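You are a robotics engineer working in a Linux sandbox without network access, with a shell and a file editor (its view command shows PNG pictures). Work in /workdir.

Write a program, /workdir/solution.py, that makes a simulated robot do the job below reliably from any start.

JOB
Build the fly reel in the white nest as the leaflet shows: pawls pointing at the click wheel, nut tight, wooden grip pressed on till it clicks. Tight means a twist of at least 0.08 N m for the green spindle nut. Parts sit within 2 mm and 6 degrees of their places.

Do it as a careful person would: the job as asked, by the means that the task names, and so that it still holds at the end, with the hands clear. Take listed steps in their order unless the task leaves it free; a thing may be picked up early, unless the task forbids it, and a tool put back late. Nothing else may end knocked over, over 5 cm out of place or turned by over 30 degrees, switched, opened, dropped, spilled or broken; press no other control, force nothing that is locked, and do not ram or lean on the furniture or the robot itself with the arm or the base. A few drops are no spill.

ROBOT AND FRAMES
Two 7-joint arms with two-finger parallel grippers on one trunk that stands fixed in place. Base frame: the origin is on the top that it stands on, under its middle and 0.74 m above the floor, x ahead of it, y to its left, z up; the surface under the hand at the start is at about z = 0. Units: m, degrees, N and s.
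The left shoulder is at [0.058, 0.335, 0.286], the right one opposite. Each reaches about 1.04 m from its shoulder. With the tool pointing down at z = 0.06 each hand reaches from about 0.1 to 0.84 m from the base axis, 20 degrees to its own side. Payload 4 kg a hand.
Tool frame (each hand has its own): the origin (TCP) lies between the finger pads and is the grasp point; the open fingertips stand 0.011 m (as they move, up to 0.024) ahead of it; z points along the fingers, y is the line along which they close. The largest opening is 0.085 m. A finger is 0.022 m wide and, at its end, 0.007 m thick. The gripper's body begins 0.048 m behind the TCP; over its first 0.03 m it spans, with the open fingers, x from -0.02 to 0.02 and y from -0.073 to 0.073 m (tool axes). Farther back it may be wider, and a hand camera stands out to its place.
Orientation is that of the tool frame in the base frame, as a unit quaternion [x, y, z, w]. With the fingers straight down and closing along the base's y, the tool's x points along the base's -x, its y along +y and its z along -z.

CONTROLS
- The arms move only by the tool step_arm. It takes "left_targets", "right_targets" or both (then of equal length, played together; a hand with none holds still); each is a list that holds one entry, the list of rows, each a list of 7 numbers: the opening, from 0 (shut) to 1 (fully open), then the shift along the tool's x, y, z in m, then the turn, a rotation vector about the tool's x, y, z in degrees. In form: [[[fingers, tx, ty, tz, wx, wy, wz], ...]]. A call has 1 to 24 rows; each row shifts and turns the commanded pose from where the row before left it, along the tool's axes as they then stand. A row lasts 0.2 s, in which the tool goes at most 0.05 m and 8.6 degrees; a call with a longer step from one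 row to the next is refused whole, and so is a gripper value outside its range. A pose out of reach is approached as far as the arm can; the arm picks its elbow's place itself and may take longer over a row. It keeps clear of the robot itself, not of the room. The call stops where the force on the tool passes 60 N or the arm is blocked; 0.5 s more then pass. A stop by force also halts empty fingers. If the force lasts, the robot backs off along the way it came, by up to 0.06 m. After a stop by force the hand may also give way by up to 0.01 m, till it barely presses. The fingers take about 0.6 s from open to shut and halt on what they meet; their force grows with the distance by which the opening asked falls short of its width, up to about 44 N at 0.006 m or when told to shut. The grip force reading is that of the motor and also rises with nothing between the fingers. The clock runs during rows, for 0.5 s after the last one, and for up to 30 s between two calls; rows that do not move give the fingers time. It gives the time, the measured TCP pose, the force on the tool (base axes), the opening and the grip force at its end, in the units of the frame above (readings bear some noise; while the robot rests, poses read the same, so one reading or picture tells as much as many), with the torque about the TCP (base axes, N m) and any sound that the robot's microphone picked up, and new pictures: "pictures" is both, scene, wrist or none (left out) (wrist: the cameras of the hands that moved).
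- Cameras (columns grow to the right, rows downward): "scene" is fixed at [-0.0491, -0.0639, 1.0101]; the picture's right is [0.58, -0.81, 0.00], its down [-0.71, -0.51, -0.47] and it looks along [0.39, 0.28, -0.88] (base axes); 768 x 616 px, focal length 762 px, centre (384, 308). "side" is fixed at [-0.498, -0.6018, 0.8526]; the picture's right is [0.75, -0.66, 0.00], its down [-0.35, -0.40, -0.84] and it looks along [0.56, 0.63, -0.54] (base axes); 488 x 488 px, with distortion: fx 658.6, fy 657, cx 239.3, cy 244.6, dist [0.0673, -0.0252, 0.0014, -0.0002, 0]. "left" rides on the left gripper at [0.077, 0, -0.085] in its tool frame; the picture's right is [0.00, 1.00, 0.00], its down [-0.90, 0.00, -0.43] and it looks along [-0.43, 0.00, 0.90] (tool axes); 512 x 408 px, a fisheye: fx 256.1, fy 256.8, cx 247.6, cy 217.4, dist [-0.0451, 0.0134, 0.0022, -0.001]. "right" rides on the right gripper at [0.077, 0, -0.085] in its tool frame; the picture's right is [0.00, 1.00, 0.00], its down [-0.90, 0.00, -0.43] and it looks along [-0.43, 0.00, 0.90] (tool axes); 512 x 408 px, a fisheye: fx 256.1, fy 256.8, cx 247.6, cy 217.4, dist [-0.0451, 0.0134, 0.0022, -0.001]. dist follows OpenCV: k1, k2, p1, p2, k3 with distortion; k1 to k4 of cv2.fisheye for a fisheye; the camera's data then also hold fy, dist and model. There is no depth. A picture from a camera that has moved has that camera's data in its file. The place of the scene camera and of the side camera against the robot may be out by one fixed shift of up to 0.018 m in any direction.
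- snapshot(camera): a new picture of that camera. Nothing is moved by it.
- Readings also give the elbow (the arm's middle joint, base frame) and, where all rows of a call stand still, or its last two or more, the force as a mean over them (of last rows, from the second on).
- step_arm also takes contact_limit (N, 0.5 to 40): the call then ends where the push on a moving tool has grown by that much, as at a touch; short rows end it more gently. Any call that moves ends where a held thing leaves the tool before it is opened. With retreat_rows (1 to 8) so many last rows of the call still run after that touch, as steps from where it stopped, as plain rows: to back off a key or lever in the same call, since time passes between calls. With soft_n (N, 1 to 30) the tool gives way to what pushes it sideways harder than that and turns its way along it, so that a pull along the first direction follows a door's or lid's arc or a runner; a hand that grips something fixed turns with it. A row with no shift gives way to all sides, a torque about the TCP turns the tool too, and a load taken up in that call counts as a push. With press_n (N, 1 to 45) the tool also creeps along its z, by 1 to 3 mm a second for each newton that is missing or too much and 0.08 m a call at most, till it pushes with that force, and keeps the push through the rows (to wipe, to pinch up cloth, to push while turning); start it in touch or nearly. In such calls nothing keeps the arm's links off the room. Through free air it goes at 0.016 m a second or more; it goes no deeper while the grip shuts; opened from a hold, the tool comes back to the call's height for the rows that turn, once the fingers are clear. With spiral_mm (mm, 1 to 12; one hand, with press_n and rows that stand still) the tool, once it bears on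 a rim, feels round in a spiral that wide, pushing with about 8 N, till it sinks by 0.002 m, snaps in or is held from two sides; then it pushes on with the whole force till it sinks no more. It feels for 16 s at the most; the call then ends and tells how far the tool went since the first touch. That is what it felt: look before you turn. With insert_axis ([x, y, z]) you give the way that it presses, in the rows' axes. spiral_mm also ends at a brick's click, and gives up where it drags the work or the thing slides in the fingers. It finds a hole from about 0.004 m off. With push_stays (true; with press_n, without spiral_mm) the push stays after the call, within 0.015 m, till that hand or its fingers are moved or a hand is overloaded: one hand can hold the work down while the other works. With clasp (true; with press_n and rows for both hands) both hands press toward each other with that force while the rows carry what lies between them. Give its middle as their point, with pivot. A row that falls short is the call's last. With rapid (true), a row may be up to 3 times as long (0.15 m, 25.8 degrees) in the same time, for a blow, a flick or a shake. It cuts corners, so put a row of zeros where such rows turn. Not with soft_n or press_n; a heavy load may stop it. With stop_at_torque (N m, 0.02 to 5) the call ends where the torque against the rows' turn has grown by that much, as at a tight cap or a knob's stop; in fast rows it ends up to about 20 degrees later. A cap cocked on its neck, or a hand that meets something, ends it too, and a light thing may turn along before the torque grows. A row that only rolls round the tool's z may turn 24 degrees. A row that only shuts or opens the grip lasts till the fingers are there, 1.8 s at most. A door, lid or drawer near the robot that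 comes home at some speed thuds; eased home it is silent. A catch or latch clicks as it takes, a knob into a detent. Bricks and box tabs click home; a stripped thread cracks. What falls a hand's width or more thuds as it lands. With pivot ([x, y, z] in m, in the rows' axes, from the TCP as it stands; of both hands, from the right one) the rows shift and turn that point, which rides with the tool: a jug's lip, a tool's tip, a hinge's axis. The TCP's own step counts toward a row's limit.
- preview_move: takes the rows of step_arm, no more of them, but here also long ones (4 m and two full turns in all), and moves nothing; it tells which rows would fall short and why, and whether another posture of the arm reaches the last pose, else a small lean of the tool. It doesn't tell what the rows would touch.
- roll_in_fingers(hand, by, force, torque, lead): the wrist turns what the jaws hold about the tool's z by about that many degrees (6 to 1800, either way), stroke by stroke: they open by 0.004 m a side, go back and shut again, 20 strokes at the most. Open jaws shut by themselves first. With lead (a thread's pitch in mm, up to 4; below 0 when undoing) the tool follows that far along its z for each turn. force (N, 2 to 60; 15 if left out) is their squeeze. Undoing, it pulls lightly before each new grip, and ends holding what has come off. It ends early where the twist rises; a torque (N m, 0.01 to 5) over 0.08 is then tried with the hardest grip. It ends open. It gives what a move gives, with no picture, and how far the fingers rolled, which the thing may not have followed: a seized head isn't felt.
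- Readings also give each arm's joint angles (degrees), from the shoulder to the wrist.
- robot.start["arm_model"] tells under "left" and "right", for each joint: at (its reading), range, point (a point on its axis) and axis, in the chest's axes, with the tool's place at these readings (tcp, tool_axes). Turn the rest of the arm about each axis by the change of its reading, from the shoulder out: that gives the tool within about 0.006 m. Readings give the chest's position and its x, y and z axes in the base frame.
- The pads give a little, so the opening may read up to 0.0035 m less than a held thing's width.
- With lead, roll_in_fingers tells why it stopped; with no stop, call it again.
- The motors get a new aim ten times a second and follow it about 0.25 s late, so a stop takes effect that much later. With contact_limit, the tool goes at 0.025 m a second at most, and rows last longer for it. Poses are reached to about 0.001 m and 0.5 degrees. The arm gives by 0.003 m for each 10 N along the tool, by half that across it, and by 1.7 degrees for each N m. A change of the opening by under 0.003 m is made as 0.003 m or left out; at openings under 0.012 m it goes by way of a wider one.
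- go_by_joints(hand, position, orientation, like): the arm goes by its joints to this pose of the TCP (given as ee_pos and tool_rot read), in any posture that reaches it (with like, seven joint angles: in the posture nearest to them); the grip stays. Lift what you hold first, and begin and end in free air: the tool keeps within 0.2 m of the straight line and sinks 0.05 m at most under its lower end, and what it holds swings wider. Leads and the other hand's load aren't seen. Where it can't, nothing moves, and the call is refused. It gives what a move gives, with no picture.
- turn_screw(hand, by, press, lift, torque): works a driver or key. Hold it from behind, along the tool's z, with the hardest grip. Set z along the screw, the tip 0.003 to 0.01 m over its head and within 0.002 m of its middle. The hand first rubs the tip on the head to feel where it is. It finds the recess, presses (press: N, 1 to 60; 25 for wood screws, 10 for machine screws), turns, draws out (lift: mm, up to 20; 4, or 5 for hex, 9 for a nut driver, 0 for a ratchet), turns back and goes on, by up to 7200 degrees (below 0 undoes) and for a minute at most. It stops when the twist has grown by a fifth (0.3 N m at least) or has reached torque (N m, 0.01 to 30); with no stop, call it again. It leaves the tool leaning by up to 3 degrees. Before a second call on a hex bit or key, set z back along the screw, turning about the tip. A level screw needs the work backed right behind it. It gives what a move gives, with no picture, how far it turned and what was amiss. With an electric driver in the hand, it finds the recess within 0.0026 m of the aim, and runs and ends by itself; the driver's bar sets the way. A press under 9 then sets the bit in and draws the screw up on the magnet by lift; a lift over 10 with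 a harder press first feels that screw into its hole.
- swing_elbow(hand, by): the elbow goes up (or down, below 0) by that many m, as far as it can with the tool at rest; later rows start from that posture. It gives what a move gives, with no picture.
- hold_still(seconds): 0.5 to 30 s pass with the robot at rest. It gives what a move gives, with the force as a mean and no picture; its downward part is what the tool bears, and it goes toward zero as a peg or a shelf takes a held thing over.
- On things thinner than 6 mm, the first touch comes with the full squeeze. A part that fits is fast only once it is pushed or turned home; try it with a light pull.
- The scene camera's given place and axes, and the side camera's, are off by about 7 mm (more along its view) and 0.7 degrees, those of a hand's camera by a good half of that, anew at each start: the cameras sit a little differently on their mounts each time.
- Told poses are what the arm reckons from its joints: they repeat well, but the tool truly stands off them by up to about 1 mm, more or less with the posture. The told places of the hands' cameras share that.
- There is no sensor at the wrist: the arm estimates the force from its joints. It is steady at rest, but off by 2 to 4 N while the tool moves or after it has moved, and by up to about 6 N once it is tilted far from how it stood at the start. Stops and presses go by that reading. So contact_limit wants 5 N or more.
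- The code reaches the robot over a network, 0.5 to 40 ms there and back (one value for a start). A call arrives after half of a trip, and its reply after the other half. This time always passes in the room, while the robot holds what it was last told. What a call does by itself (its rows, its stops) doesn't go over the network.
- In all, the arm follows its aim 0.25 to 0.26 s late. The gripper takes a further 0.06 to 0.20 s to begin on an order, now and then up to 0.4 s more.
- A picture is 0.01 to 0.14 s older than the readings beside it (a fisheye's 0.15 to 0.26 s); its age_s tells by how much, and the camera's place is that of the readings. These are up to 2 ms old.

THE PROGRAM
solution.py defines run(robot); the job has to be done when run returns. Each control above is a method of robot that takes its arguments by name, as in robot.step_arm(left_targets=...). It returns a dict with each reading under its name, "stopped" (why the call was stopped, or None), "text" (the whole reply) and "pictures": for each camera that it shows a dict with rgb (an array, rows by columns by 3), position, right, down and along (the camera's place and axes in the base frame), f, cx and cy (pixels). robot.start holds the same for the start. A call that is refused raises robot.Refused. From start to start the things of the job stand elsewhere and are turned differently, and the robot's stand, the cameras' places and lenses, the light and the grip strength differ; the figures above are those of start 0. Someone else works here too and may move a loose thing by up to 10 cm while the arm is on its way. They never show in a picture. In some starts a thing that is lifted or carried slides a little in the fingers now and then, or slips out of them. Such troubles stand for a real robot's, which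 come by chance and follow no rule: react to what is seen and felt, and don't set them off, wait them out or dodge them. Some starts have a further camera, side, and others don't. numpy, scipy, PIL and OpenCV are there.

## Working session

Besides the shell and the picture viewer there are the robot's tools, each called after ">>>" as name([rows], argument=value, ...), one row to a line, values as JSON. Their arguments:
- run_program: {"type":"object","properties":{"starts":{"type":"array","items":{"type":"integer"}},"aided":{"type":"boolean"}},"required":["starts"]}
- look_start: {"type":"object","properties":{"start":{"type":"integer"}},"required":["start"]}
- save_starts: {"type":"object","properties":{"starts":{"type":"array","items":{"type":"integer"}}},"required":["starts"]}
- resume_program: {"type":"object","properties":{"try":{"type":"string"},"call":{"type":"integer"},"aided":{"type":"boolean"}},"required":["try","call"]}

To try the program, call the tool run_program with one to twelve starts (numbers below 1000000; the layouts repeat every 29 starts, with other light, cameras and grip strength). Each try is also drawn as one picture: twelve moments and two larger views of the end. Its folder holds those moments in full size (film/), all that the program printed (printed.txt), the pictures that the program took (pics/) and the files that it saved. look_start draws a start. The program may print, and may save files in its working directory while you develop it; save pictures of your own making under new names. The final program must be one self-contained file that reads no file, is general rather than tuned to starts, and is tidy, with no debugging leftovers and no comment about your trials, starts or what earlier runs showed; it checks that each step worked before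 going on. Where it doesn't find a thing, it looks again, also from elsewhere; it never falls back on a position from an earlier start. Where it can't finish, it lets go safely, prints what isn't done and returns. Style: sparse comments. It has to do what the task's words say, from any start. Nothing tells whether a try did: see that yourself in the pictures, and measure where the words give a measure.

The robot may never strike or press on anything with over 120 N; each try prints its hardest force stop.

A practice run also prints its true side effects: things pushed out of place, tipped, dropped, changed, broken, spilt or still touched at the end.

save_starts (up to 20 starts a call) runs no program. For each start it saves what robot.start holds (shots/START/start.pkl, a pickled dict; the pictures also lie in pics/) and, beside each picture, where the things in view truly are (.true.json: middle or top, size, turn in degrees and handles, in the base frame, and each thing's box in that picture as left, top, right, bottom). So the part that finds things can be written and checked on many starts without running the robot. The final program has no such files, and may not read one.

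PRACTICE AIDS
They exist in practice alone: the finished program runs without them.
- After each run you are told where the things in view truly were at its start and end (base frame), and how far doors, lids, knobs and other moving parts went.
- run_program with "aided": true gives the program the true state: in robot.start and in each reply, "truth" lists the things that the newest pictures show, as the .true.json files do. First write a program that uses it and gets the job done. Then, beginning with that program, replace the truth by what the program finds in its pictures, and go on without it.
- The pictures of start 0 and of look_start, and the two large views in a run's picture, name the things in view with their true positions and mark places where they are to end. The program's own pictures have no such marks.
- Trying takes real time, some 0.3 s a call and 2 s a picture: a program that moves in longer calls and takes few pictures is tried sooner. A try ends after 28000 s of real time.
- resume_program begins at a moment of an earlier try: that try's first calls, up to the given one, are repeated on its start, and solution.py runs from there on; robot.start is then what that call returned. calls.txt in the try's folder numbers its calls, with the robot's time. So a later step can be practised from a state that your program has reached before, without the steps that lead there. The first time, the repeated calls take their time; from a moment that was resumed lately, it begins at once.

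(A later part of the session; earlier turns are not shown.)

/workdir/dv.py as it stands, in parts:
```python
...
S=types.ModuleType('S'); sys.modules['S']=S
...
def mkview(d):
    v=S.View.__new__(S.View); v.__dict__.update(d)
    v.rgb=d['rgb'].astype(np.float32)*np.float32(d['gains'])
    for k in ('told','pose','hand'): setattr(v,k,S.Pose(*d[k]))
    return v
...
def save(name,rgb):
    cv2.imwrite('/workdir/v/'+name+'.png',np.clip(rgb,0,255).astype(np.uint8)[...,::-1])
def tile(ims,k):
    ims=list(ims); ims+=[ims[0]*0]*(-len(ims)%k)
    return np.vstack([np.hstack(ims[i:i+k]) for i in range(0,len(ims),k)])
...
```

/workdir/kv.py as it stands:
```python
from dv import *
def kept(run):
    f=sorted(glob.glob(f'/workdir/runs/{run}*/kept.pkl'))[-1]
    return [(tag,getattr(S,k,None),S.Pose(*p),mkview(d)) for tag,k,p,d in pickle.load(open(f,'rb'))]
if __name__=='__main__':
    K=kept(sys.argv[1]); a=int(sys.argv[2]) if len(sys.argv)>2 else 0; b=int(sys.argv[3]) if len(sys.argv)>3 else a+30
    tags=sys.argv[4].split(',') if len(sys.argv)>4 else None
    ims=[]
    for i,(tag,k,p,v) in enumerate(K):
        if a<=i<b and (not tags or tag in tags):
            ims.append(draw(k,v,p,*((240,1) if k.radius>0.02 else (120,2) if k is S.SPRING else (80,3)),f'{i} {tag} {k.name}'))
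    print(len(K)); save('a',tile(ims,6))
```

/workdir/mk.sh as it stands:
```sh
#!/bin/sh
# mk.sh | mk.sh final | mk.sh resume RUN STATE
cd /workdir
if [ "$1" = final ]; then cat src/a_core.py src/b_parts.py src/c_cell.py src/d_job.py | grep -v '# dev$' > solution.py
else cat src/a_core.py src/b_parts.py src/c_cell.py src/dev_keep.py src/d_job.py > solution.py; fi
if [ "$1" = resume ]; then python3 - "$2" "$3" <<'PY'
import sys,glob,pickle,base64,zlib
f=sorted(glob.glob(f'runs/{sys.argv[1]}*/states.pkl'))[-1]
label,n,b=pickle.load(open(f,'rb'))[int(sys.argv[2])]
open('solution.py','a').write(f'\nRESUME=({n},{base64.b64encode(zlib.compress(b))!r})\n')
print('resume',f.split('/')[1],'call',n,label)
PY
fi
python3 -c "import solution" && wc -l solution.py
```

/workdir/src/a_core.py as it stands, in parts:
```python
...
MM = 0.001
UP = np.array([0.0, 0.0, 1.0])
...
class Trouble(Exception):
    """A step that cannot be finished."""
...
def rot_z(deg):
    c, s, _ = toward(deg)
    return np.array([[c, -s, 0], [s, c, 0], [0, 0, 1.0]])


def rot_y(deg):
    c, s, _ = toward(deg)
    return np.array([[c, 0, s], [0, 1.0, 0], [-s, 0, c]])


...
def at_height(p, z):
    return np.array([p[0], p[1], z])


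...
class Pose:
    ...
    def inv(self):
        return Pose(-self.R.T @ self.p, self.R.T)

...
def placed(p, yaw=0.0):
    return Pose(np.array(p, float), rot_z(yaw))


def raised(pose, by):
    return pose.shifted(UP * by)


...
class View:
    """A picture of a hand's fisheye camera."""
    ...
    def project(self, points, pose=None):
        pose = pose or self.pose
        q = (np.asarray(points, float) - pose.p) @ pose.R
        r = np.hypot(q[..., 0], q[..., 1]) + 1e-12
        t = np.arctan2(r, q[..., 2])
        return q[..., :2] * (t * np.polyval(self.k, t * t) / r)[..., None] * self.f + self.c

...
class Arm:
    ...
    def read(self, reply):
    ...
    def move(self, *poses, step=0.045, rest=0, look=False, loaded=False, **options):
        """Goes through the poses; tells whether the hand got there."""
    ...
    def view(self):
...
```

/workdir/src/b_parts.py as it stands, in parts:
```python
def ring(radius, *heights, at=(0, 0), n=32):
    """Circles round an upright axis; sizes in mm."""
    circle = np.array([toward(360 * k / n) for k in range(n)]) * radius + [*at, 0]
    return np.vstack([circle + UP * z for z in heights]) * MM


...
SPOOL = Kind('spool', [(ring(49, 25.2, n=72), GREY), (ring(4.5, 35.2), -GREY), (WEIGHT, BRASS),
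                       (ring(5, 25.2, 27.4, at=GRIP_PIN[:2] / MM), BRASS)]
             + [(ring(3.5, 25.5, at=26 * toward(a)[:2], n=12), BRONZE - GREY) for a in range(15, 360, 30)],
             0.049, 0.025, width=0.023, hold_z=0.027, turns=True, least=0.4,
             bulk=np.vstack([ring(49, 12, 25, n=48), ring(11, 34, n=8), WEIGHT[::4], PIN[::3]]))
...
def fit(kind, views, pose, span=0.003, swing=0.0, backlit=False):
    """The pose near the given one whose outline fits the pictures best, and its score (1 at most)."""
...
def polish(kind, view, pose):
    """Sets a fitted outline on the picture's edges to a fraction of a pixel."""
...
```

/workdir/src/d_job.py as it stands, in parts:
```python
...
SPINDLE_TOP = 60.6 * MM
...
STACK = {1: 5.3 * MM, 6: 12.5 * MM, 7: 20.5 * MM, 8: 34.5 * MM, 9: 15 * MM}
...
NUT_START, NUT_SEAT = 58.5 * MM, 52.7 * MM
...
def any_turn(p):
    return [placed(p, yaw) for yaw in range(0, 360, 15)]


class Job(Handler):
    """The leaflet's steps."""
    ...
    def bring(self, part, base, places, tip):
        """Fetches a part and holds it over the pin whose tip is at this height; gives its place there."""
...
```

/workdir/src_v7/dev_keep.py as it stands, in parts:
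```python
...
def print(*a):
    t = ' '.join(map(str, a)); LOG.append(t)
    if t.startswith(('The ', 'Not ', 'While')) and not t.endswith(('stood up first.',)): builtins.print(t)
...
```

View /workdir/v/a.png

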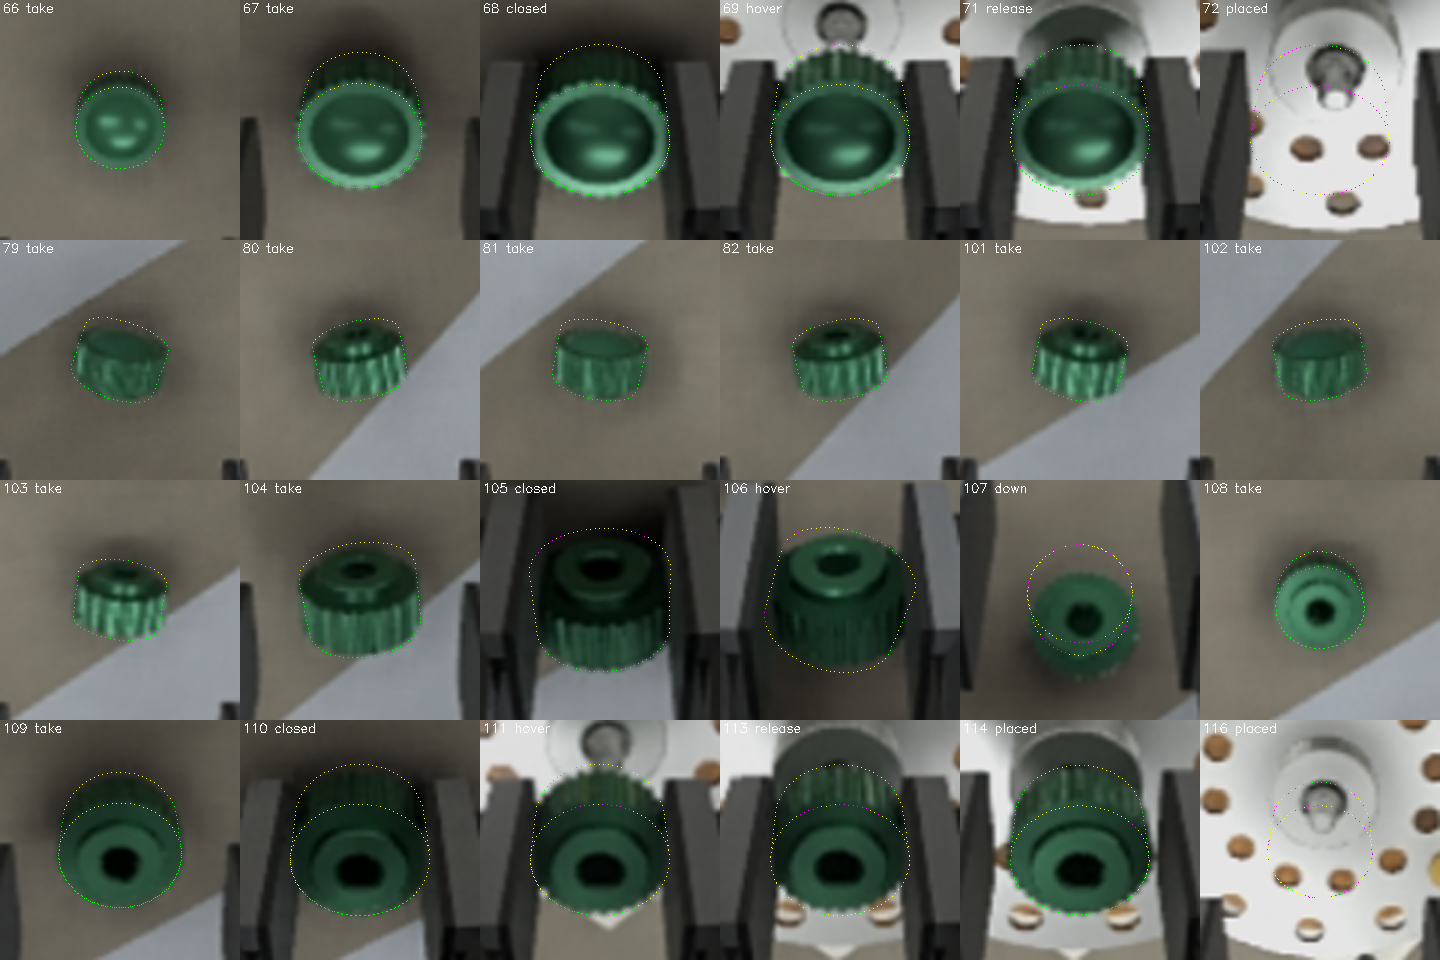

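```bash
cd /workdir && sed -n '259,266p' runs/057_start92/calls.txt | cut -c1-260; cp solution.py /tmp/sol_dev.py; cat > solution.py <<'E'
import numpy as np
def run(robot):
    def tr(r):
        T={t['name']:t for t in r['truth']}
        g=lambda n:((np.array(T[n]['centre'])*1000).round().astype(int).tolist(),T[n]['tilt'],T[n]['yaw']) if n in T else None
        print(r.get('time_s'),r.get('right_grip_width'),[p.get('age_s') for p in r['pictures'].values()],g('green spindle nut'),g('fly reel frame'),r.get('heard'))
    tr(robot.snapshot(camera='right'))
    tr(robot.step_arm(right_targets=[[[0.0275/0.085,0,0,0,0,0,0]]],pictures='wrist'))
    for _ in range(8): tr(robot.snapshot(camera='right'))
E
```

```text
259 474.9 s step_arm
260 475.8 s step_arm
261 476.5 s step_arm
262 476.5 s snapshot
263 478.4 s step_arm
264 479.5 s step_arm
265 479.5 s preview_move
266 484.9 s step_arm
```

>>> resume_program(try="057_start92", call=262, aided=true)

```text
start 92: the program ran to its end; ended at 478 s after 10 calls; force stops 0; side effects: none; picture: runs/058_start92/film.png
truly, at the start (base frame, m): fly reel frame middle [0.237, 0.342, 0.031], turned 34.0 degrees; bronze click wheel middle [0.222, -0.038, 0.004], turned -108.0 degrees; red pawl middle [0.373, -0.02, 0.004], turned 49.0 degrees; pawl spring middle [0.107, 0.094, 0.004], turned 84.0 degrees; small spool bearing middle [0.205, 0.223, 0.004], turned 109.0 degrees; red pawl middle [0.269, -0.113, 0.004], turned -103.0 degrees; pawl spring middle [0.109, 0.2, 0.004], turned 95.0 degrees; small spool bearing middle [0.041, 0.144, 0.004], turned -167.0 degrees; brass bearing spacer middle [0.199, 0.082, 0.007], turned -25.0 degrees; fly reel spool middle [0.362, -0.116, 0.02], turned -108.0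 degrees; green spindle nut middle [0.267, 0.222, 0.007], turned -83.0 degrees; wooden grip middle [0.438, 0.104, 0.007], turned 25.0 degrees; care kit leaflet middle [0.48, 0.683, 0.133], turned -86.0 degrees; fly reel leaflet middle [0.579, 0.061, 0.133], turned -86.0 degrees; care kit case middle [0.225, 0.621, 0.012], turned -86.0 degrees; knurled rotor nut middle [0.368, -0.231, 0.007], turned -86.0 degrees
truly, at the end (base frame, m): fly reel frame middle [0.313, 0.112, 0.037], turned -87.0 degrees; bronze click wheel middle [0.305, 0.111, 0.016], turned -89.0 degrees; red pawl middle [0.304, 0.132, 0.014], turned 93.0 degrees; pawl spring middle [0.307, 0.142, 0.014], turned 94.0 degrees; small spool bearing middle [0.305, 0.111, 0.023], turned 99.0 degrees; red pawl middle [0.306, 0.09, 0.014], turned -86.0 degrees; pawl spring middle [0.303, 0.08, 0.014], turned -87.0 degrees; small spool bearing middle [0.305, 0.111, 0.045], turned 166.0 degrees; brass bearing spacer middle [0.305, 0.111, 0.034], turned -36.0 degrees; fly reel spool middle [0.305, 0.111, 0.041], turned -86.0 degrees; green spindle nut middle [0.177, 0.151, 0.007], turned -58.0 degrees; wooden grip middle [0.438, 0.104, 0.007], turned 25.0 degrees; fly reel leaflet middle [0.579, 0.061, 0.133], turned -86.0 degrees; orange wax stick middle [0.096, 0.81, 0.028], turned -86.0 degrees; rusty bearing middle [0.298, -0.236, 0.006], turned -86.0 degrees; knurled rotor nut middle [0.368, -0.231, 0.007], turned -86.0 degrees
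None None [0.25] ([305, 112, 75], 0, -96.0) ([313, 112, 37], 0, -86.0) None
477.9 0.0272 [0.259] ([176, 151, 8], 179, -58.0) ([313, 112, 37], 0, -87.0) None
None None [0.236] ([176, 151, 8], 180, -58.0) ([313, 112, 37], 0, -87.0) None
None None [0.256] ([177, 151, 7], 179, -58.0) ([313, 112, 37], 0, -87.0) None
None None [0.233] ([177, 151, 8], 180, -58.0) ([313, 112, 37], 0, -87.0) None
None None [0.243] ([177, 151, 8], 179, -58.0) ([313, 112, 37], 0, -87.0) None
None None [0.263] ([177, 151, 8], 179, -58.0) ([313, 112, 37], 0, -87.0) None
None None [0.249] ([177, 151, 7], 180, -58.0) ([313, 112, 37], 0, -87.0) None
None None [0.236] ([177, 151, 7], 180, -58.0) ([313, 112, 37], 0, -87.0) None
None None [0.246] ([177, 151, 7], 180, -58.0) ([313, 112, 37], 0, -87.0) None
```

```bash
cd /workdir && sed -i 's/0.0275\/0.085,0,0,0,0,0,0\]/0.0275\/0.085,0,0,0,0,0,0.6]/' solution.py
```

```text
(no output)
```

>>> resume_program(try="057_start92", call=262, aided=true)

```text
start 92: the program ran to its end; ended at 478 s after 10 calls; force stops 0; side effects: none; picture: runs/059_start92/film.png
truly, at the start (base frame, m): fly reel frame middle [0.237, 0.342, 0.031], turned 34.0 degrees; bronze click wheel middle [0.222, -0.038, 0.004], turned -108.0 degrees; red pawl middle [0.373, -0.02, 0.004], turned 49.0 degrees; pawl spring middle [0.107, 0.094, 0.004], turned 84.0 degrees; small spool bearing middle [0.205, 0.223, 0.004], turned 109.0 degrees; red pawl middle [0.269, -0.113, 0.004], turned -103.0 degrees; pawl spring middle [0.109, 0.2, 0.004], turned 95.0 degrees; small spool bearing middle [0.041, 0.144, 0.004], turned -167.0 degrees; brass bearing spacer middle [0.199, 0.082, 0.007], turned -25.0 degrees; fly reel spool middle [0.362, -0.116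, 0.02], turned -108.0 degrees; green spindle nut middle [0.267, 0.222, 0.007], turned -83.0 degrees; wooden grip middle [0.438, 0.104, 0.007], turned 25.0 degrees; care kit leaflet middle [0.48, 0.683, 0.133], turned -86.0 degrees; fly reel leaflet middle [0.579, 0.061, 0.133], turned -86.0 degrees; care kit case middle [0.225, 0.621, 0.012], turned -86.0 degrees; knurled rotor nut middle [0.368, -0.231, 0.007], turned -86.0 degrees
truly, at the end (base frame, m): fly reel frame middle [0.313, 0.112, 0.037], turned -86.0 degrees; fly reel spool middle [0.305, 0.111, 0.041], turned -86.0 degrees; green spindle nut middle [0.305, 0.111, 0.072], turned -95.0 degrees; wooden grip middle [0.438, 0.104, 0.007], turned 25.0 degrees; fly reel leaflet middle [0.579, 0.061, 0.133], turned -86.0 degrees; orange wax stick middle [0.096, 0.81, 0.028], turned -86.0 degrees; rusty bearing middle [0.298, -0.236, 0.006], turned -86.0 degrees; knurled rotor nut middle [0.368, -0.231, 0.007], turned -86.0 degrees; gear brush middle [0.028, 0.785, 0.045], turned -86.0 degrees; green cleaner flask middle [0.024, 0.841, 0.04], turned -86.0 degrees; care kit leaflet middle [0.48, 0.683, 0.133], turned -86.0 degrees; yellow grease jar middle [0.032, 0.726, 0.021], turned -86.0 degrees; pink swab carton middle [0.037, 0.651, 0.031], turned -86.0 degrees; blue bearing middle [0.23, -0.276, 0.006], turned -86.0 degrees; care kit case middle [0.225, 0.621, 0.012], turned -86.0 degrees; winged drag nut middle [0.421, -0.278, 0.01], turned -86.0 degrees
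None None [0.25] ([305, 112, 75], 0, -96.0) ([313, 112, 37], 0, -86.0) None
477.8 0.0272 [0.236] ([305, 111, 72], 0, -95.0) ([313, 112, 37], 0, -86.0) None
None None [0.246] ([305, 111, 72], 0, -95.0) ([313, 112, 37], 0, -86.0) None
None None [0.233] ([305, 111, 72], 0, -95.0) ([313, 112, 37], 0, -86.0) None
None None [0.253] ([305, 111, 72], 0, -95.0) ([313, 112, 37], 0, -86.0) None
None None [0.229] ([305, 111, 72], 0, -95.0) ([313, 112, 37], 0, -86.0) None
None None [0.239] ([305, 111, 72], 0, -95.0) ([313, 112, 37], 0, -86.0) None
None None [0.259] ([305, 111, 72], 0, -95.0) ([313, 112, 37], 0, -86.0) None
None None [0.246] ([305, 111, 72], 0, -95.0) ([313, 112, 37], 0, -86.0) None
None None [0.256] ([305, 111, 72], 0, -95.0) ([313, 112, 37], 0, -86.0) None
```

```bash
cd /workdir && cat > nutstat.py <<'E'
from kv import *
D=[]
for d in sorted(glob.glob('runs/0[4-9]*_start*')):
    if not os.path.exists(d+'/kept.pkl'): continue
    raw=pickle.load(open(d+'/kept.pkl','rb'))
    sp=[r for r in raw if r[:2]==('placed','SPOOL')]
    for i,(tag,k,p,v) in enumerate(raw):
        if tag=='release' and i+1<len(raw) and sp:
            D.append((d[5:],sp[-1:]+raw[i-3:i+2])); break
pickle.dump(D,open('/tmp/nut.pkl','wb'))
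E
python3 nutstat.py; cat > nl.py <<'E'
from kv import *
D=[(r,[(t,getattr(S,k),S.Pose(*p),mkview(v)) for t,k,p,v in L]) for r,L in pickle.load(open('/tmp/nut.pkl','rb'))]
def crop(v,p,n=36,z=6,label='',pts=None):
    c=v.project(p); im=np.clip(cv2.resize(cv2.getRectSubPix(v.rgb,(n,n),tuple(map(float,c))),None,fx=z,fy=z,interpolation=cv2.INTER_CUBIC),0,255).astype(np.uint8)
    for q in ([] if pts is None else (v.project(pts)-c+n/2)*z-0.5): cv2.circle(im,tuple(np.round(q).astype(int).tolist()),0,(255,0,0),-1)
    cv2.putText(im,label,(2,12),0,0.42,(255,255,0),1); return im
E
cat > t.py <<'E'
from nl import *
print(len(D))
save('a',tile([crop(L[0][3],L[0][2]@[0,0,0.04],label=r) for r,L in D[-21:]],7))
E
python3 t.py
```

```text
39
```

View /workdir/v/a.png

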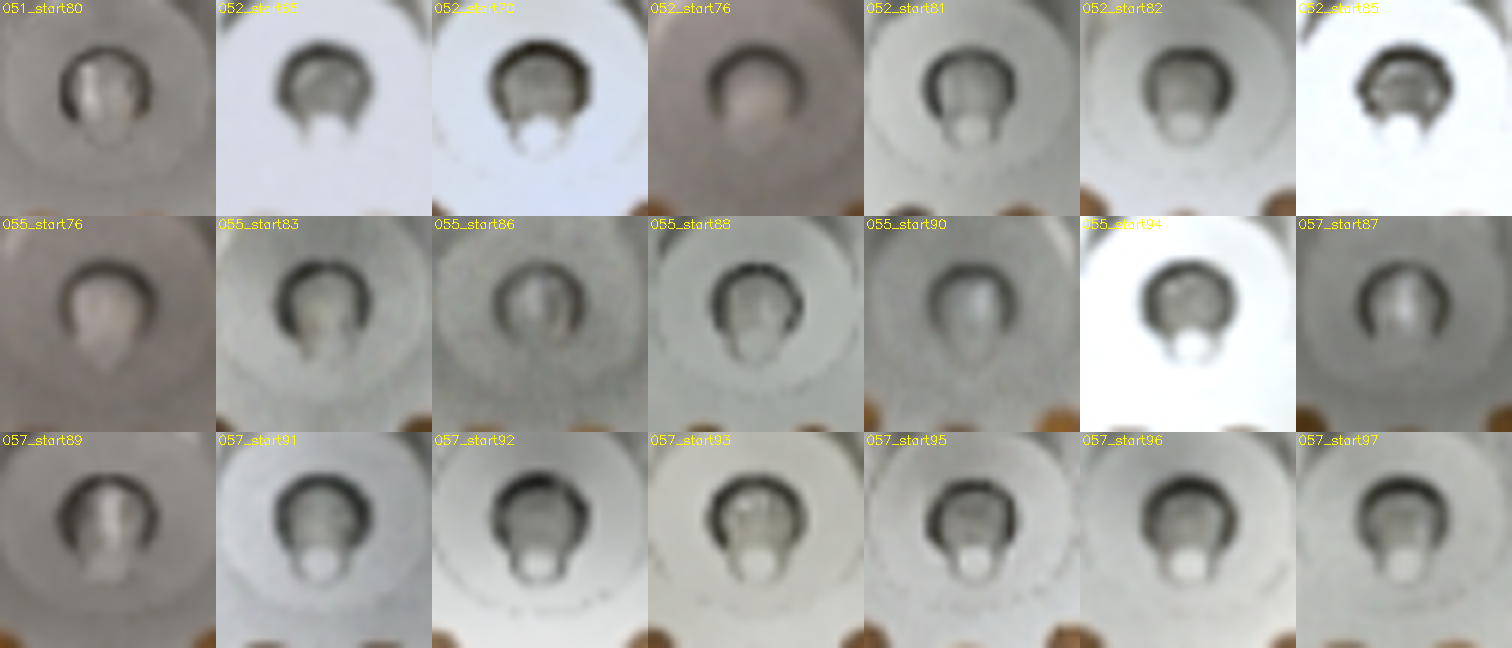

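```bash
cd /workdir && cat > t.py <<'E'
from nl import *
import json
R=[]
for r,L in D:
    (_,_,_,_),cl,hv,ba,rel,pl=L
    if pl[0]!='placed': continue
    v0,v1=rel[3],pl[3]; A=v0.hand.R
    if r=='057_start92':
        f=sorted(glob.glob('runs/059_start92/pics/*right.png'))[-1]; j=json.load(open(f[:-3]+'json')); j['rgb']=cv2.imread(f)[...,::-1]
        w=S.View(j,np.zeros(6),v1.rgb[100:300].mean((0,1))/j['rgb'][100:300].mean((0,1))); w.pose=w.told@(v1.told.inv()@v1.pose); v1=w
    if r=='052_start76': continue
    sp=lambda v:S.polish(S.SPOOL,v,S.fit(S.SPOOL,[v],ba[2],0.003,5)[0])
    nt=lambda v,p:S.polish(S.NUT,v,S.fit(S.NUT,[v],p,0.003)[0])
    sh,s0,s1=sp(hv[3]),sp(v0),sp(v1)
    nh=nt(hv[3],hv[2]); n0=nt(v0,rel[2]); n1=nt(v1,S.placed(S.at_height(s1.p,0.0645)))
    t=lambda d:(d@A*1000)[:2]
    tz=lambda v:[x for x in v.truth if x['name']=='green spindle nut'][0]['centre'][2]*1000
    row=np.r_[t(n0.p-s0.p),t(n1.p-s1.p),t(n0.p-s0.p-n1.p+s1.p),t(s0.p-sh.p),t(n0.p-(v0.hand@hv[3].hand.inv()@nh).p),t(s1.p-s0.p),(tz(v0)-n0.p[2]*1000+tz(hv[3])-nh.p[2]*1000)/2]
    R.append(row); print(r,' | '.join(' '.join(f'{x:5.2f}' for x in row[i:i+2]) for i in range(0,13,2)))
print('rel n-s | placed n-s | offset | spool rel-hover | nut rel-hover | spool moved | z')
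R=np.array(R); print(R.mean(0).round(2)); print(R.std(0).round(2)); print(R[-14:].mean(0).round(2)); print(R[-14:].std(0).round(2))
E
python3 t.py | tail -21
```

```text
052_start82  0.77  0.46 |  0.41 -0.35 |  0.36  0.82 | -0.13 -0.09 |  0.07 -0.01 | -0.22  0.03 |  7.65
052_start85  0.13  0.12 | -0.27  0.26 |  0.40 -0.14 |  0.16 -0.06 |  0.17  0.03 | -0.37  0.08 |  7.40
055_start76 -0.03  0.06 | -0.60  0.15 |  0.58 -0.09 |  0.54  0.12 |  0.13 -0.01 | -0.41  0.29 |  7.73
055_start83  0.19  0.12 | -0.30  0.08 |  0.49  0.04 |  0.09  0.04 |  0.11 -0.03 | -1.66  0.28 |  7.15
055_start86  0.86  0.01 |  0.09 -0.06 |  0.76  0.08 | -0.09  0.10 |  0.40 -0.02 | -0.18  0.16 |  7.35
055_start88 -0.79  0.22 | -0.11 -0.17 | -0.68  0.38 |  0.20 -0.22 | -0.06  0.01 | -0.11 -0.18 |  7.41
055_start90  0.81 -0.14 |  0.02  0.01 |  0.79 -0.15 | -0.13  0.00 |  0.23 -0.10 | -0.32 -0.34 |  7.35
055_start94  0.20  0.18 |  0.12 -0.42 |  0.09  0.60 | -0.48 -0.18 | -0.21 -0.00 |  0.29  0.23 |  7.32
057_start87 -1.03 -0.15 | -0.41 -0.09 | -0.62 -0.06 |  0.15  0.11 | -0.26 -0.05 | -0.09  0.03 |  7.50
057_start89  0.60  0.39 |  0.01  0.15 |  0.59  0.25 | -0.33 -0.13 |  0.09 -0.05 |  0.02 -0.10 |  7.17
057_start91  0.47 -0.58 | -0.46 -0.12 |  0.93 -0.46 | -0.12  0.17 | -0.06  0.01 |  0.03  0.06 |  7.02
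057_start92 -0.07 -0.33 | -0.28  0.27 |  0.21 -0.60 |  0.07  0.50 |  0.24  0.02 | -0.17 -0.41 |  7.38
057_start93 -0.69 -0.38 | -0.33  0.28 | -0.35 -0.66 |  0.04  0.09 | -0.01  0.02 |  0.10  0.02 |  7.44
057_start95  0.44 -0.62 |  0.14  0.07 |  0.30 -0.70 |  0.17  0.49 |  0.02  0.02 |  0.00 -0.16 |  7.12
057_start96  0.78  0.05 |  0.04  0.32 |  0.74 -0.28 | -0.48  0.01 |  0.17 -0.02 | -0.08 -0.00 |  7.04
057_start97  0.55  0.16 | -0.29  0.12 |  0.84  0.04 |  0.12  0.06 |  0.23 -0.10 | -0.12 -0.16 |  7.68
rel n-s | placed n-s | offset | spool rel-hover | nut rel-hover | spool moved | z
[ 0.08  0.09  0.02  0.04  0.06  0.05  0.01  0.05  0.13 -0.01 -0.12 -0.04  7.36]
[0.47 0.41 0.32 0.23 0.46 0.46 0.2  0.18 0.18 0.05 0.33 0.19 0.25]
[ 0.16 -0.07 -0.17  0.04  0.33 -0.11 -0.02  0.08  0.07 -0.02 -0.19 -0.02  7.33]
[0.59 0.3  0.23 0.19 0.52 0.38 0.27 0.2  0.18 0.04 0.44 0.21 0.21]
```

```bash
cd /workdir && cat > t.py <<'E'
from nl import *
R=[]
bore=S.replace(S.SPOOL,sharp=[(S.ring(4.5,35.5),-S.GREY)])
for r,L in D:
    p0,cl,hv,ba,rel,pl=L
    if pl[0]!='placed' or r in('052_start76','057_start92'): continue
    v0,v1=rel[3],pl[3]; A=v0.hand.R
    sp=lambda v:S.polish(S.SPOOL,v,S.fit(S.SPOOL,[v],ba[2],0.003,5)[0])
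    nt=lambda v,p:S.polish(S.NUT,v,S.fit(S.NUT,[v],p,0.003)[0])
    s,s1=sp(p0[3]),sp(v1); n1=nt(v1,S.placed(S.at_height(s1.p,0.0645)))
    t=lambda d:(d@A*1000)[:2]
    b=S.polish(bore,p0[3],s)
    R.append(np.r_[t(n1.p-s1.p),t(b.p-s.p),t(rel[2].p-(v0.hand@hv[3].hand.inv()@(S.polish(S.NUT,hv[3],hv[2]) if r>'055' else hv[2])).p)])
R=np.array(R); print(R.mean(0),R.std(0)); print(np.corrcoef(R.T).round(2))
E
python3 t.py; cat > x_nut.py <<'E'

def put_nut(self, part):
    spool, below = self.built[-1], STACK[9]
    place = self.bring(part, spool, any_turn(UP * (NUT_START - below)), SPINDLE_TOP - below + 0.006)
    arm, on = self.grasp.arm, spool.pose @ place @ self.grasp.held.inv()
    arm.move(raised(on, 0.008), rest=1)
    for d in [(0, 0)] * 2 + [(0.2, 0)] * 5 + [(-0.2, 0)] * 5 + [(0, 0.2)] * 5 + [(0, -0.2)] * 5:
        arm.read(self.robot.step_arm(**{arm.side + '_targets': [[[0, d[0] * MM, d[1] * MM, 0, 0, 0, 0], [0] * 7, [0] * 7]]}, pictures='wrist'))
        v = arm.view(); s = polish(SPOOL, v, fit(SPOOL, [v], spool.pose, 0.003, 5)[0])
        print('step', d, 'read', (on.inv() @ arm.pose.p * 1000).round(2), 'cam', (on.inv() @ v.hand.p * 1000).round(2), 'seen', -((v.hand.inv() @ s.p - on.inv() @ spool.pose.p) * 1000).round(2)[:2])
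    raise Trouble('end')
Job.put_nut = put_nut
Job.withdraw = lambda self: None
E
./mk.sh resume 057_start92 10; cat x_nut.py >> solution.py
```

```text
[ 0.0328  0.0303  0.1239 -0.0297 -0.0016 -0.0201] [0.3192 0.2251 0.1346 0.1589 0.2101 0.1502]
[[ 1.   -0.15 -0.08 -0.23  0.05 -0.14]
 [-0.15  1.    0.32  0.56  0.    0.12]
 [-0.08  0.32  1.    0.58  0.15  0.12]
 [-0.23  0.56  0.58  1.    0.06  0.34]
 [ 0.05  0.    0.15  0.06  1.    0.03]
 [-0.14  0.12  0.12  0.34  0.03  1.  ]]
resume 057_start92 call 240 nut
1740 solution.py
```

>>> resume_program(try="057_start92", call=240, aided=true)

```text
start 92: the program ran to its end; ended at 491 s after 32 calls; force stops 0; side effects: fly nut is still touched; picture: runs/060_start92/film.png
truly, at the start (base frame, m): fly reel frame middle [0.237, 0.342, 0.031], turned 34.0 degrees; bronze click wheel middle [0.222, -0.038, 0.004], turned -108.0 degrees; red pawl middle [0.373, -0.02, 0.004], turned 49.0 degrees; pawl spring middle [0.107, 0.094, 0.004], turned 84.0 degrees; small spool bearing middle [0.205, 0.223, 0.004], turned 109.0 degrees; red pawl middle [0.269, -0.113, 0.004], turned -103.0 degrees; pawl spring middle [0.109, 0.2, 0.004], turned 95.0 degrees; small spool bearing middle [0.041, 0.144, 0.004], turned -167.0 degrees; brass bearing spacer middle [0.199, 0.082, 0.007], turned -25.0 degrees; fly reel spool middle [0.362, -0.116, 0.02], turned -108.0 degrees; green spindle nut middle [0.267, 0.222, 0.007], turned -83.0 degrees; wooden grip middle [0.438, 0.104, 0.007], turned 25.0 degrees; care kit leaflet middle [0.48, 0.683, 0.133], turned -86.0 degrees; fly reel leaflet middle [0.579, 0.061, 0.133], turned -86.0 degrees; care kit case middle [0.225, 0.621, 0.012], turned -86.0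 degrees; knurled rotor nut middle [0.368, -0.231, 0.007], turned -86.0 degrees
truly, at the end (base frame, m): fly reel frame middle [0.313, 0.112, 0.037], turned -86.0 degrees; bronze click wheel middle [0.305, 0.111, 0.016], turned -89.0 degrees; red pawl middle [0.304, 0.132, 0.014], turned 93.0 degrees; pawl spring middle [0.307, 0.142, 0.014], turned 94.0 degrees; small spool bearing middle [0.305, 0.112, 0.023], turned 99.0 degrees; red pawl middle [0.306, 0.09, 0.014], turned -85.0 degrees; pawl spring middle [0.303, 0.08, 0.014], turned -87.0 degrees; small spool bearing middle [0.305, 0.111, 0.045], turned 166.0 degrees; brass bearing spacer middle [0.305, 0.111, 0.034], turned -36.0 degrees; fly reel spool middle [0.305, 0.111, 0.041], turned -86.0 degrees; green spindle nut middle [0.305, 0.111, 0.08], turned -94.0 degrees; wooden grip middle [0.438, 0.104, 0.007], turned 25.0 degrees; fly reel leaflet middle [0.579, 0.061, 0.133], turned -86.0 degrees; orange wax stick middle [0.096, 0.81, 0.028], turned -86.0 degrees; rusty bearing middle [0.298, -0.236, 0.006], turned -86.0 degrees; knurled rotor nut middle [0.368, -0.231, 0.007], turned -86.0 degrees
Not done: end. Still to fit: nut, grip
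The verdict: 11 seen; frame z 0.037 tilt 0 odd: [('green spindle nut', np.float64(26.0), 0, 0), ('wooden grip', np.float64(144.5), 0, 86)]
```

```bash
cd /workdir && r=$(ls -d runs/* | tail -1); echo $r; grep -E "^step|Not" $r/log.txt
```

```text
runs/060_start92
step (0, 0) read [-0.54  0.16 -8.15] cam [-0.55  0.08 -8.11] seen [-0.65 -0.01]
step (0, 0) read [-0.54  0.16 -8.05] cam [-0.55  0.09 -8.02] seen [-0.69 -0.  ]
step (0.2, 0) read [ 0.2  -0.39 -7.85] cam [ 0.58 -0.58 -7.81] seen [ 0.19 -0.48]
step (0.2, 0) read [ 0.31 -0.48 -7.95] cam [ 0.69 -0.59 -7.9 ] seen [ 0.18 -0.51]
step (0.2, 0) read [ 0.31 -0.48 -7.95] cam [ 0.58 -0.58 -7.9 ] seen [ 0.17 -0.49]
step (0.2, 0) read [ 0.31 -0.48 -7.95] cam [ 0.58 -0.56 -7.89] seen [ 0.16 -0.48]
step (0.2, 0) read [ 0.31 -0.48 -7.95] cam [ 0.56 -0.56 -7.9 ] seen [ 0.15 -0.47]
step (-0.2, 0) read [ 0.31 -0.48 -7.95] cam [ 0.55 -0.56 -7.9 ] seen [ 0.13 -0.46]
step (-0.2, 0) read [ 0.31 -0.48 -7.95] cam [ 0.55 -0.56 -7.9 ] seen [ 0.13 -0.46]
step (-0.2, 0) read [ 0.31 -0.48 -7.95] cam [ 0.55 -0.54 -7.9 ] seen [ 0.12 -0.45]
step (-0.2, 0) read [ 0.31 -0.48 -7.95] cam [ 0.54 -0.54 -7.89] seen [ 0.11 -0.44]
step (-0.2, 0) read [ 0.31 -0.48 -7.95] cam [ 0.54 -0.53 -7.89] seen [ 0.11 -0.44]
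step (0, 0.2) read [ 0.31 -0.48 -7.95] cam [ 0.63 -0.53 -7.89] seen [ 0.1  -0.44]
step (0, 0.2) read [ 0.31 -0.48 -7.95] cam [ 0.51 -0.54 -7.89] seen [ 0.08 -0.44]
step (0, 0.2) read [-0.06  0.49 -7.65] cam [-0.26  0.65 -7.29] seen [-0.51  0.31]
step (0, 0.2) read [-0.06  0.49 -7.75] cam [-0.17  0.65 -7.39] seen [-0.46  0.4 ]
step (0, 0.2) read [-0.07  0.59 -7.75] cam [-0.18  0.64 -7.41] seen [-0.47  0.4 ]
step (0, -0.2) read [-0.07  0.59 -7.75] cam [-0.18  0.63 -7.42] seen [-0.5   0.41]
step (0, -0.2) read [-0.07  0.59 -7.75] cam [-0.2   0.63 -7.43] seen [-0.51  0.39]
step (0, -0.2) read [-0.06  0.49 -7.75] cam [-0.21  0.63 -7.44] seen [-0.54  0.38]
step (0, -0.2) read [-0.06  0.49 -7.75] cam [-0.21  0.63 -7.44] seen [-0.56  0.38]
step (0, -0.2) read [-0.06  0.49 -7.75] cam [-0.21  0.63 -7.44] seen [-0.54  0.38]
Not done: end. Still to fit: nut, grip
```

```bash
cd /workdir && cat > t.py <<'E'
from nl import *
K=kept('057_start92'); ims=[]
print([t for t in K[66][3].truth if t['name']=='green spindle nut'])
M=np.vstack([S.ring(8,0,3),S.ring(3.2,0,n=16),S.ring(10.9,3,13,n=48),S.ring(5,14,n=16)])
for i in (67,81,104,105,109,110,69,111):
    tag,k,p,v=K[i]; t=[t for t in v.truth if t['name']=='green spindle nut'][0]
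    c=np.array(t['centre'])
    if t['tilt']==90: R=S.rot_z(t['yaw']+90)@S.rot_y(90)
    else: R=S.rot_y(t['tilt']); c[:2]=p.p[:2]
    c[2]+=0.0003*(t['tilt']!=90)
    P=S.Pose(c-R@[0,0,0.0072],R)
    v.rgb=v.rgb*1.8
    ims.append(crop(v,c,64,6,str(i),P@M))
save('a',tile(ims,4))
E
python3 t.py
```

```text
[{'name': 'green spindle nut', 'centre': [0.267, 0.222, 0.007], 'size': [0.022, 0.022, 0.015], 'yaw': -83.0, 'tilt': 0, 'foot_top_z': [0.0, 0.015]}]
```

View /workdir/v/a.png

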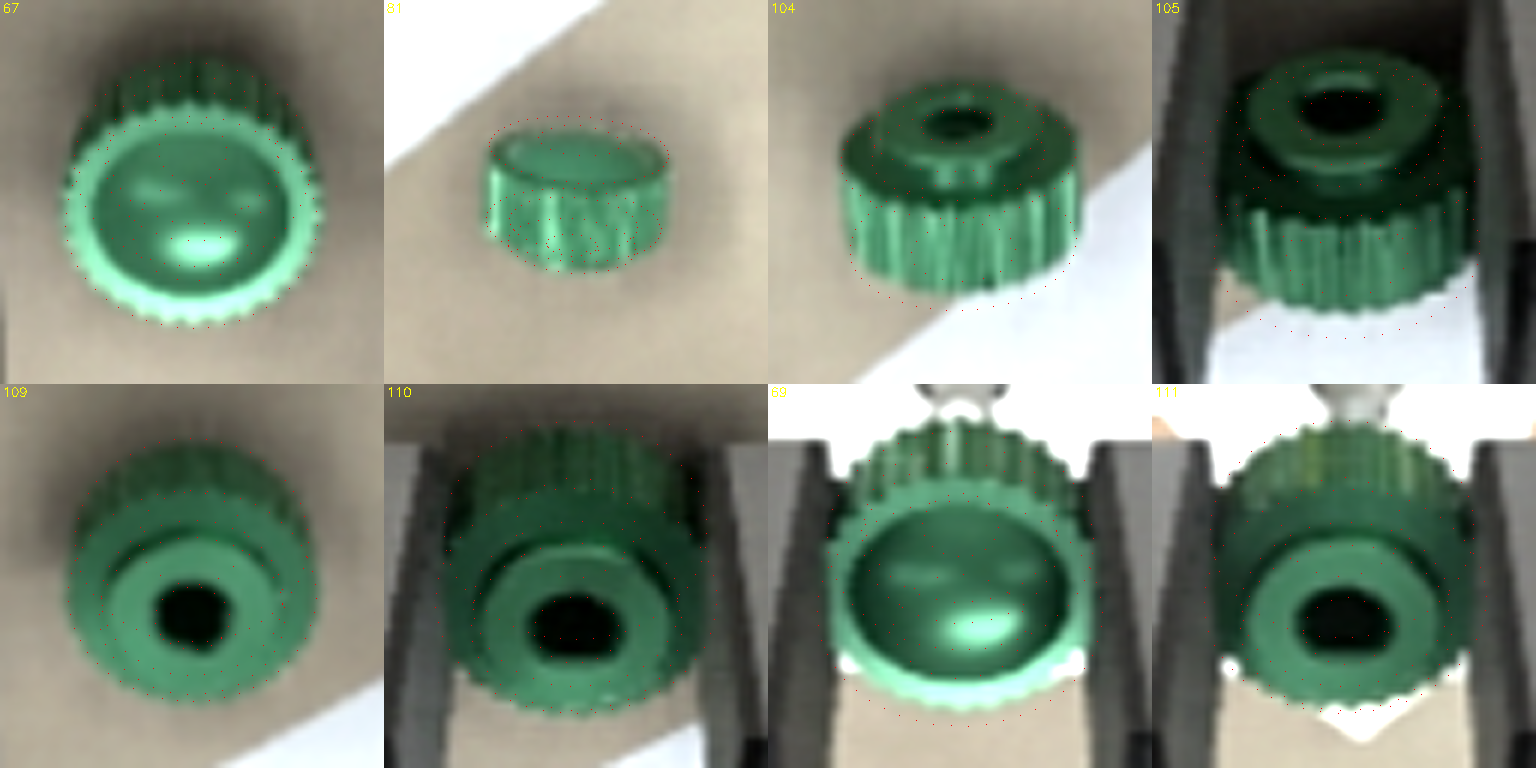

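```bash
cd /workdir && cat > t.py <<'E'
from nl import *
C=[]
for r,L in D:
    p0,cl,hv,ba,rel,pl=L
    if pl[0]!='placed' or r in('052_start76','057_start92'): continue
    s1=S.polish(S.SPOOL,pl[3],S.fit(S.SPOOL,[pl[3]],ba[2],0.003,5)[0]); C.append((cl,hv,rel,pl,s1))
for r,z0,z1 in [(10.8,0,12),(10.8,1,12),(10.8,2,12),(10.8,3,12),(10.8,3,13),(10.8,2,11),(10.8,2.5,11.5),(11,3,12),(11,3,11)][int(sys.argv[1])::2]:
    k=S.replace(S.NUT,pieces=[(S.ring(r,z0,z1),S.GREEN)],sharp=None); R=[]
    for cl,hv,rel,pl,s1 in C:
        A=pl[3].hand.R; t=lambda d:(d@A*1000)[:2]
        def nt(v,p):
            q,sc=S.fit(k,[v],p,0.002); return S.polish(k,v,q),sc
        tc=lambda v:np.array([x for x in v.truth if x['name']=='green spindle nut'][0]['centre'])
        n1,a=nt(pl[3],S.placed(S.at_height(s1.p,0.0645))); nh,b=nt(hv[3],hv[2]); nc,c=nt(cl[3],cl[2])
        R.append(np.r_[t(n1.p-s1.p),t(nh.p-tc(hv[3])),((hv[3].hand.inv()@nh.p-cl[3].hand.inv()@nc.p)*1000)[:1],a,b,c])
    R=np.array(R); print(r,z0,z1,R.mean(0).round(2),R.std(0).round(2)[:5],flush=True)
E
python3 t.py 0 > /tmp/f1 & python3 t.py 1; wait; cat /tmp/f1
```

```text
10.8 1 12 [ 0.21  0.04 -0.46  0.06 -0.06  0.39  0.32  0.31] [0.29 0.23 0.44 0.55 0.12]
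10.8 3 12 [0.68 0.04 0.09 0.06 0.   0.41 0.34 0.32] [0.28 0.23 0.45 0.54 0.17]
10.8 2 11 [-0.06  0.05 -0.65  0.06  0.01  0.4   0.34  0.32] [0.29 0.23 0.45 0.55 0.17]
11 3 12 [ 0.68  0.04  0.09  0.06 -0.01  0.41  0.33  0.31] [0.28 0.23 0.45 0.54 0.16]
10.8 0 12 [ 0.03  0.05 -0.73  0.06 -0.09  0.37  0.29  0.29] [0.32 0.23 0.44 0.56 0.11]
10.8 2 12 [ 0.43  0.04 -0.18  0.06 -0.03  0.41  0.34  0.32] [0.28 0.23 0.45 0.55 0.13]
10.8 3 13 [ 1.18  0.04  0.56  0.06 -0.04  0.4   0.33  0.31] [0.28 0.23 0.45 0.54 0.12]
10.8 2.5 11.5 [ 0.31  0.04 -0.28  0.06  0.01  0.4   0.34  0.32] [0.28 0.23 0.45 0.55 0.17]
11 3 11 [ 0.17  0.05 -0.37  0.05  0.07  0.4   0.33  0.31] [0.3  0.23 0.46 0.55 0.26]
```

```bash
cd /workdir && cat > t.py <<'E'
from nl import *
C=[]
for r,L in D:
    p0,cl,hv,ba,rel,pl=L
    sp=lambda v:S.polish(S.SPOOL,v,S.fit(S.SPOOL,[v],ba[2],0.003,5)[0])
    C.append((cl,hv,rel,pl,sp(rel[3])))
tc=lambda v,*n:np.mean([x['centre'] for x in v.truth if x['name'] in n],0)
print({tuple(x['foot_top_z']) for c in C for x in c[3][3].truth if x['name']=='green spindle nut'})
for r,z0,z1 in [(10.8,0,12),(10.8,3,12)]:
    k=S.replace(S.NUT,pieces=[(S.ring(r,z0,z1),S.GREEN)],sharp=None); R=[]
    for cl,hv,rel,pl,s0 in C:
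        v=rel[3]; A=v.hand.R; t=lambda d:(d@A*1000)[:2]
        nt=lambda v,p:S.polish(k,v,S.fit(k,[v],p,0.002)[0])
        nh=v.hand@hv[3].hand.inv()@nt(hv[3],hv[2]); n0=nt(v,nh)
        ax=tc(v,'fly reel spool','small spool bearing','brass bearing spacer','bronze click wheel'); true=tc(v,'green spindle nut')-ax
        R.append(np.r_[t(nh.p-s0.p-true),t(n0.p-s0.p-true),t(s0.p-ax),t(true)])
    R=np.array(R); print(r,z0,z1,R.mean(0).round(2),R.std(0).round(2),flush=True)
print([(d[0],x[6:].round(1)) for d,x in zip(D,R) if np.hypot(*x[6:])>1.05 or d[0] in('052_start76','057_start92')])
E
python3 t.py
```

```text
{(0.065, 0.079), (-0.004, 0.026), (0.048, 0.063)}
10.8 0 12 [-0.32  0.04 -0.19  0.03 -0.4   0.04  0.26  0.05] [0.39 0.37 0.38 0.36 0.43 0.51 0.56 0.59]
10.8 3 12 [ 0.49  0.03  0.61  0.03 -0.4   0.04  0.26  0.05] [0.38 0.38 0.37 0.37 0.43 0.51 0.56 0.59]
[('045_start58', array([0.1, 1.2])), ('045_start60', array([-1.1,  0.3])), ('047_start69', array([-0.3,  1. ])), ('051_start79', array([ 1.1, -0.8])), ('052_start65', array([0.9, 1. ])), ('052_start76', array([ 0.7, -1. ])), ('052_start82', array([0.8, 1. ])), ('055_start86', array([1.1, 0.7])), ('057_start91', array([ 1.4, -0.3])), ('057_start92', array([-0. , -0.6])), ('057_start95', array([ 0.9, -0.8])), ('057_start96', array([ 1.3, -0.5]))]
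```

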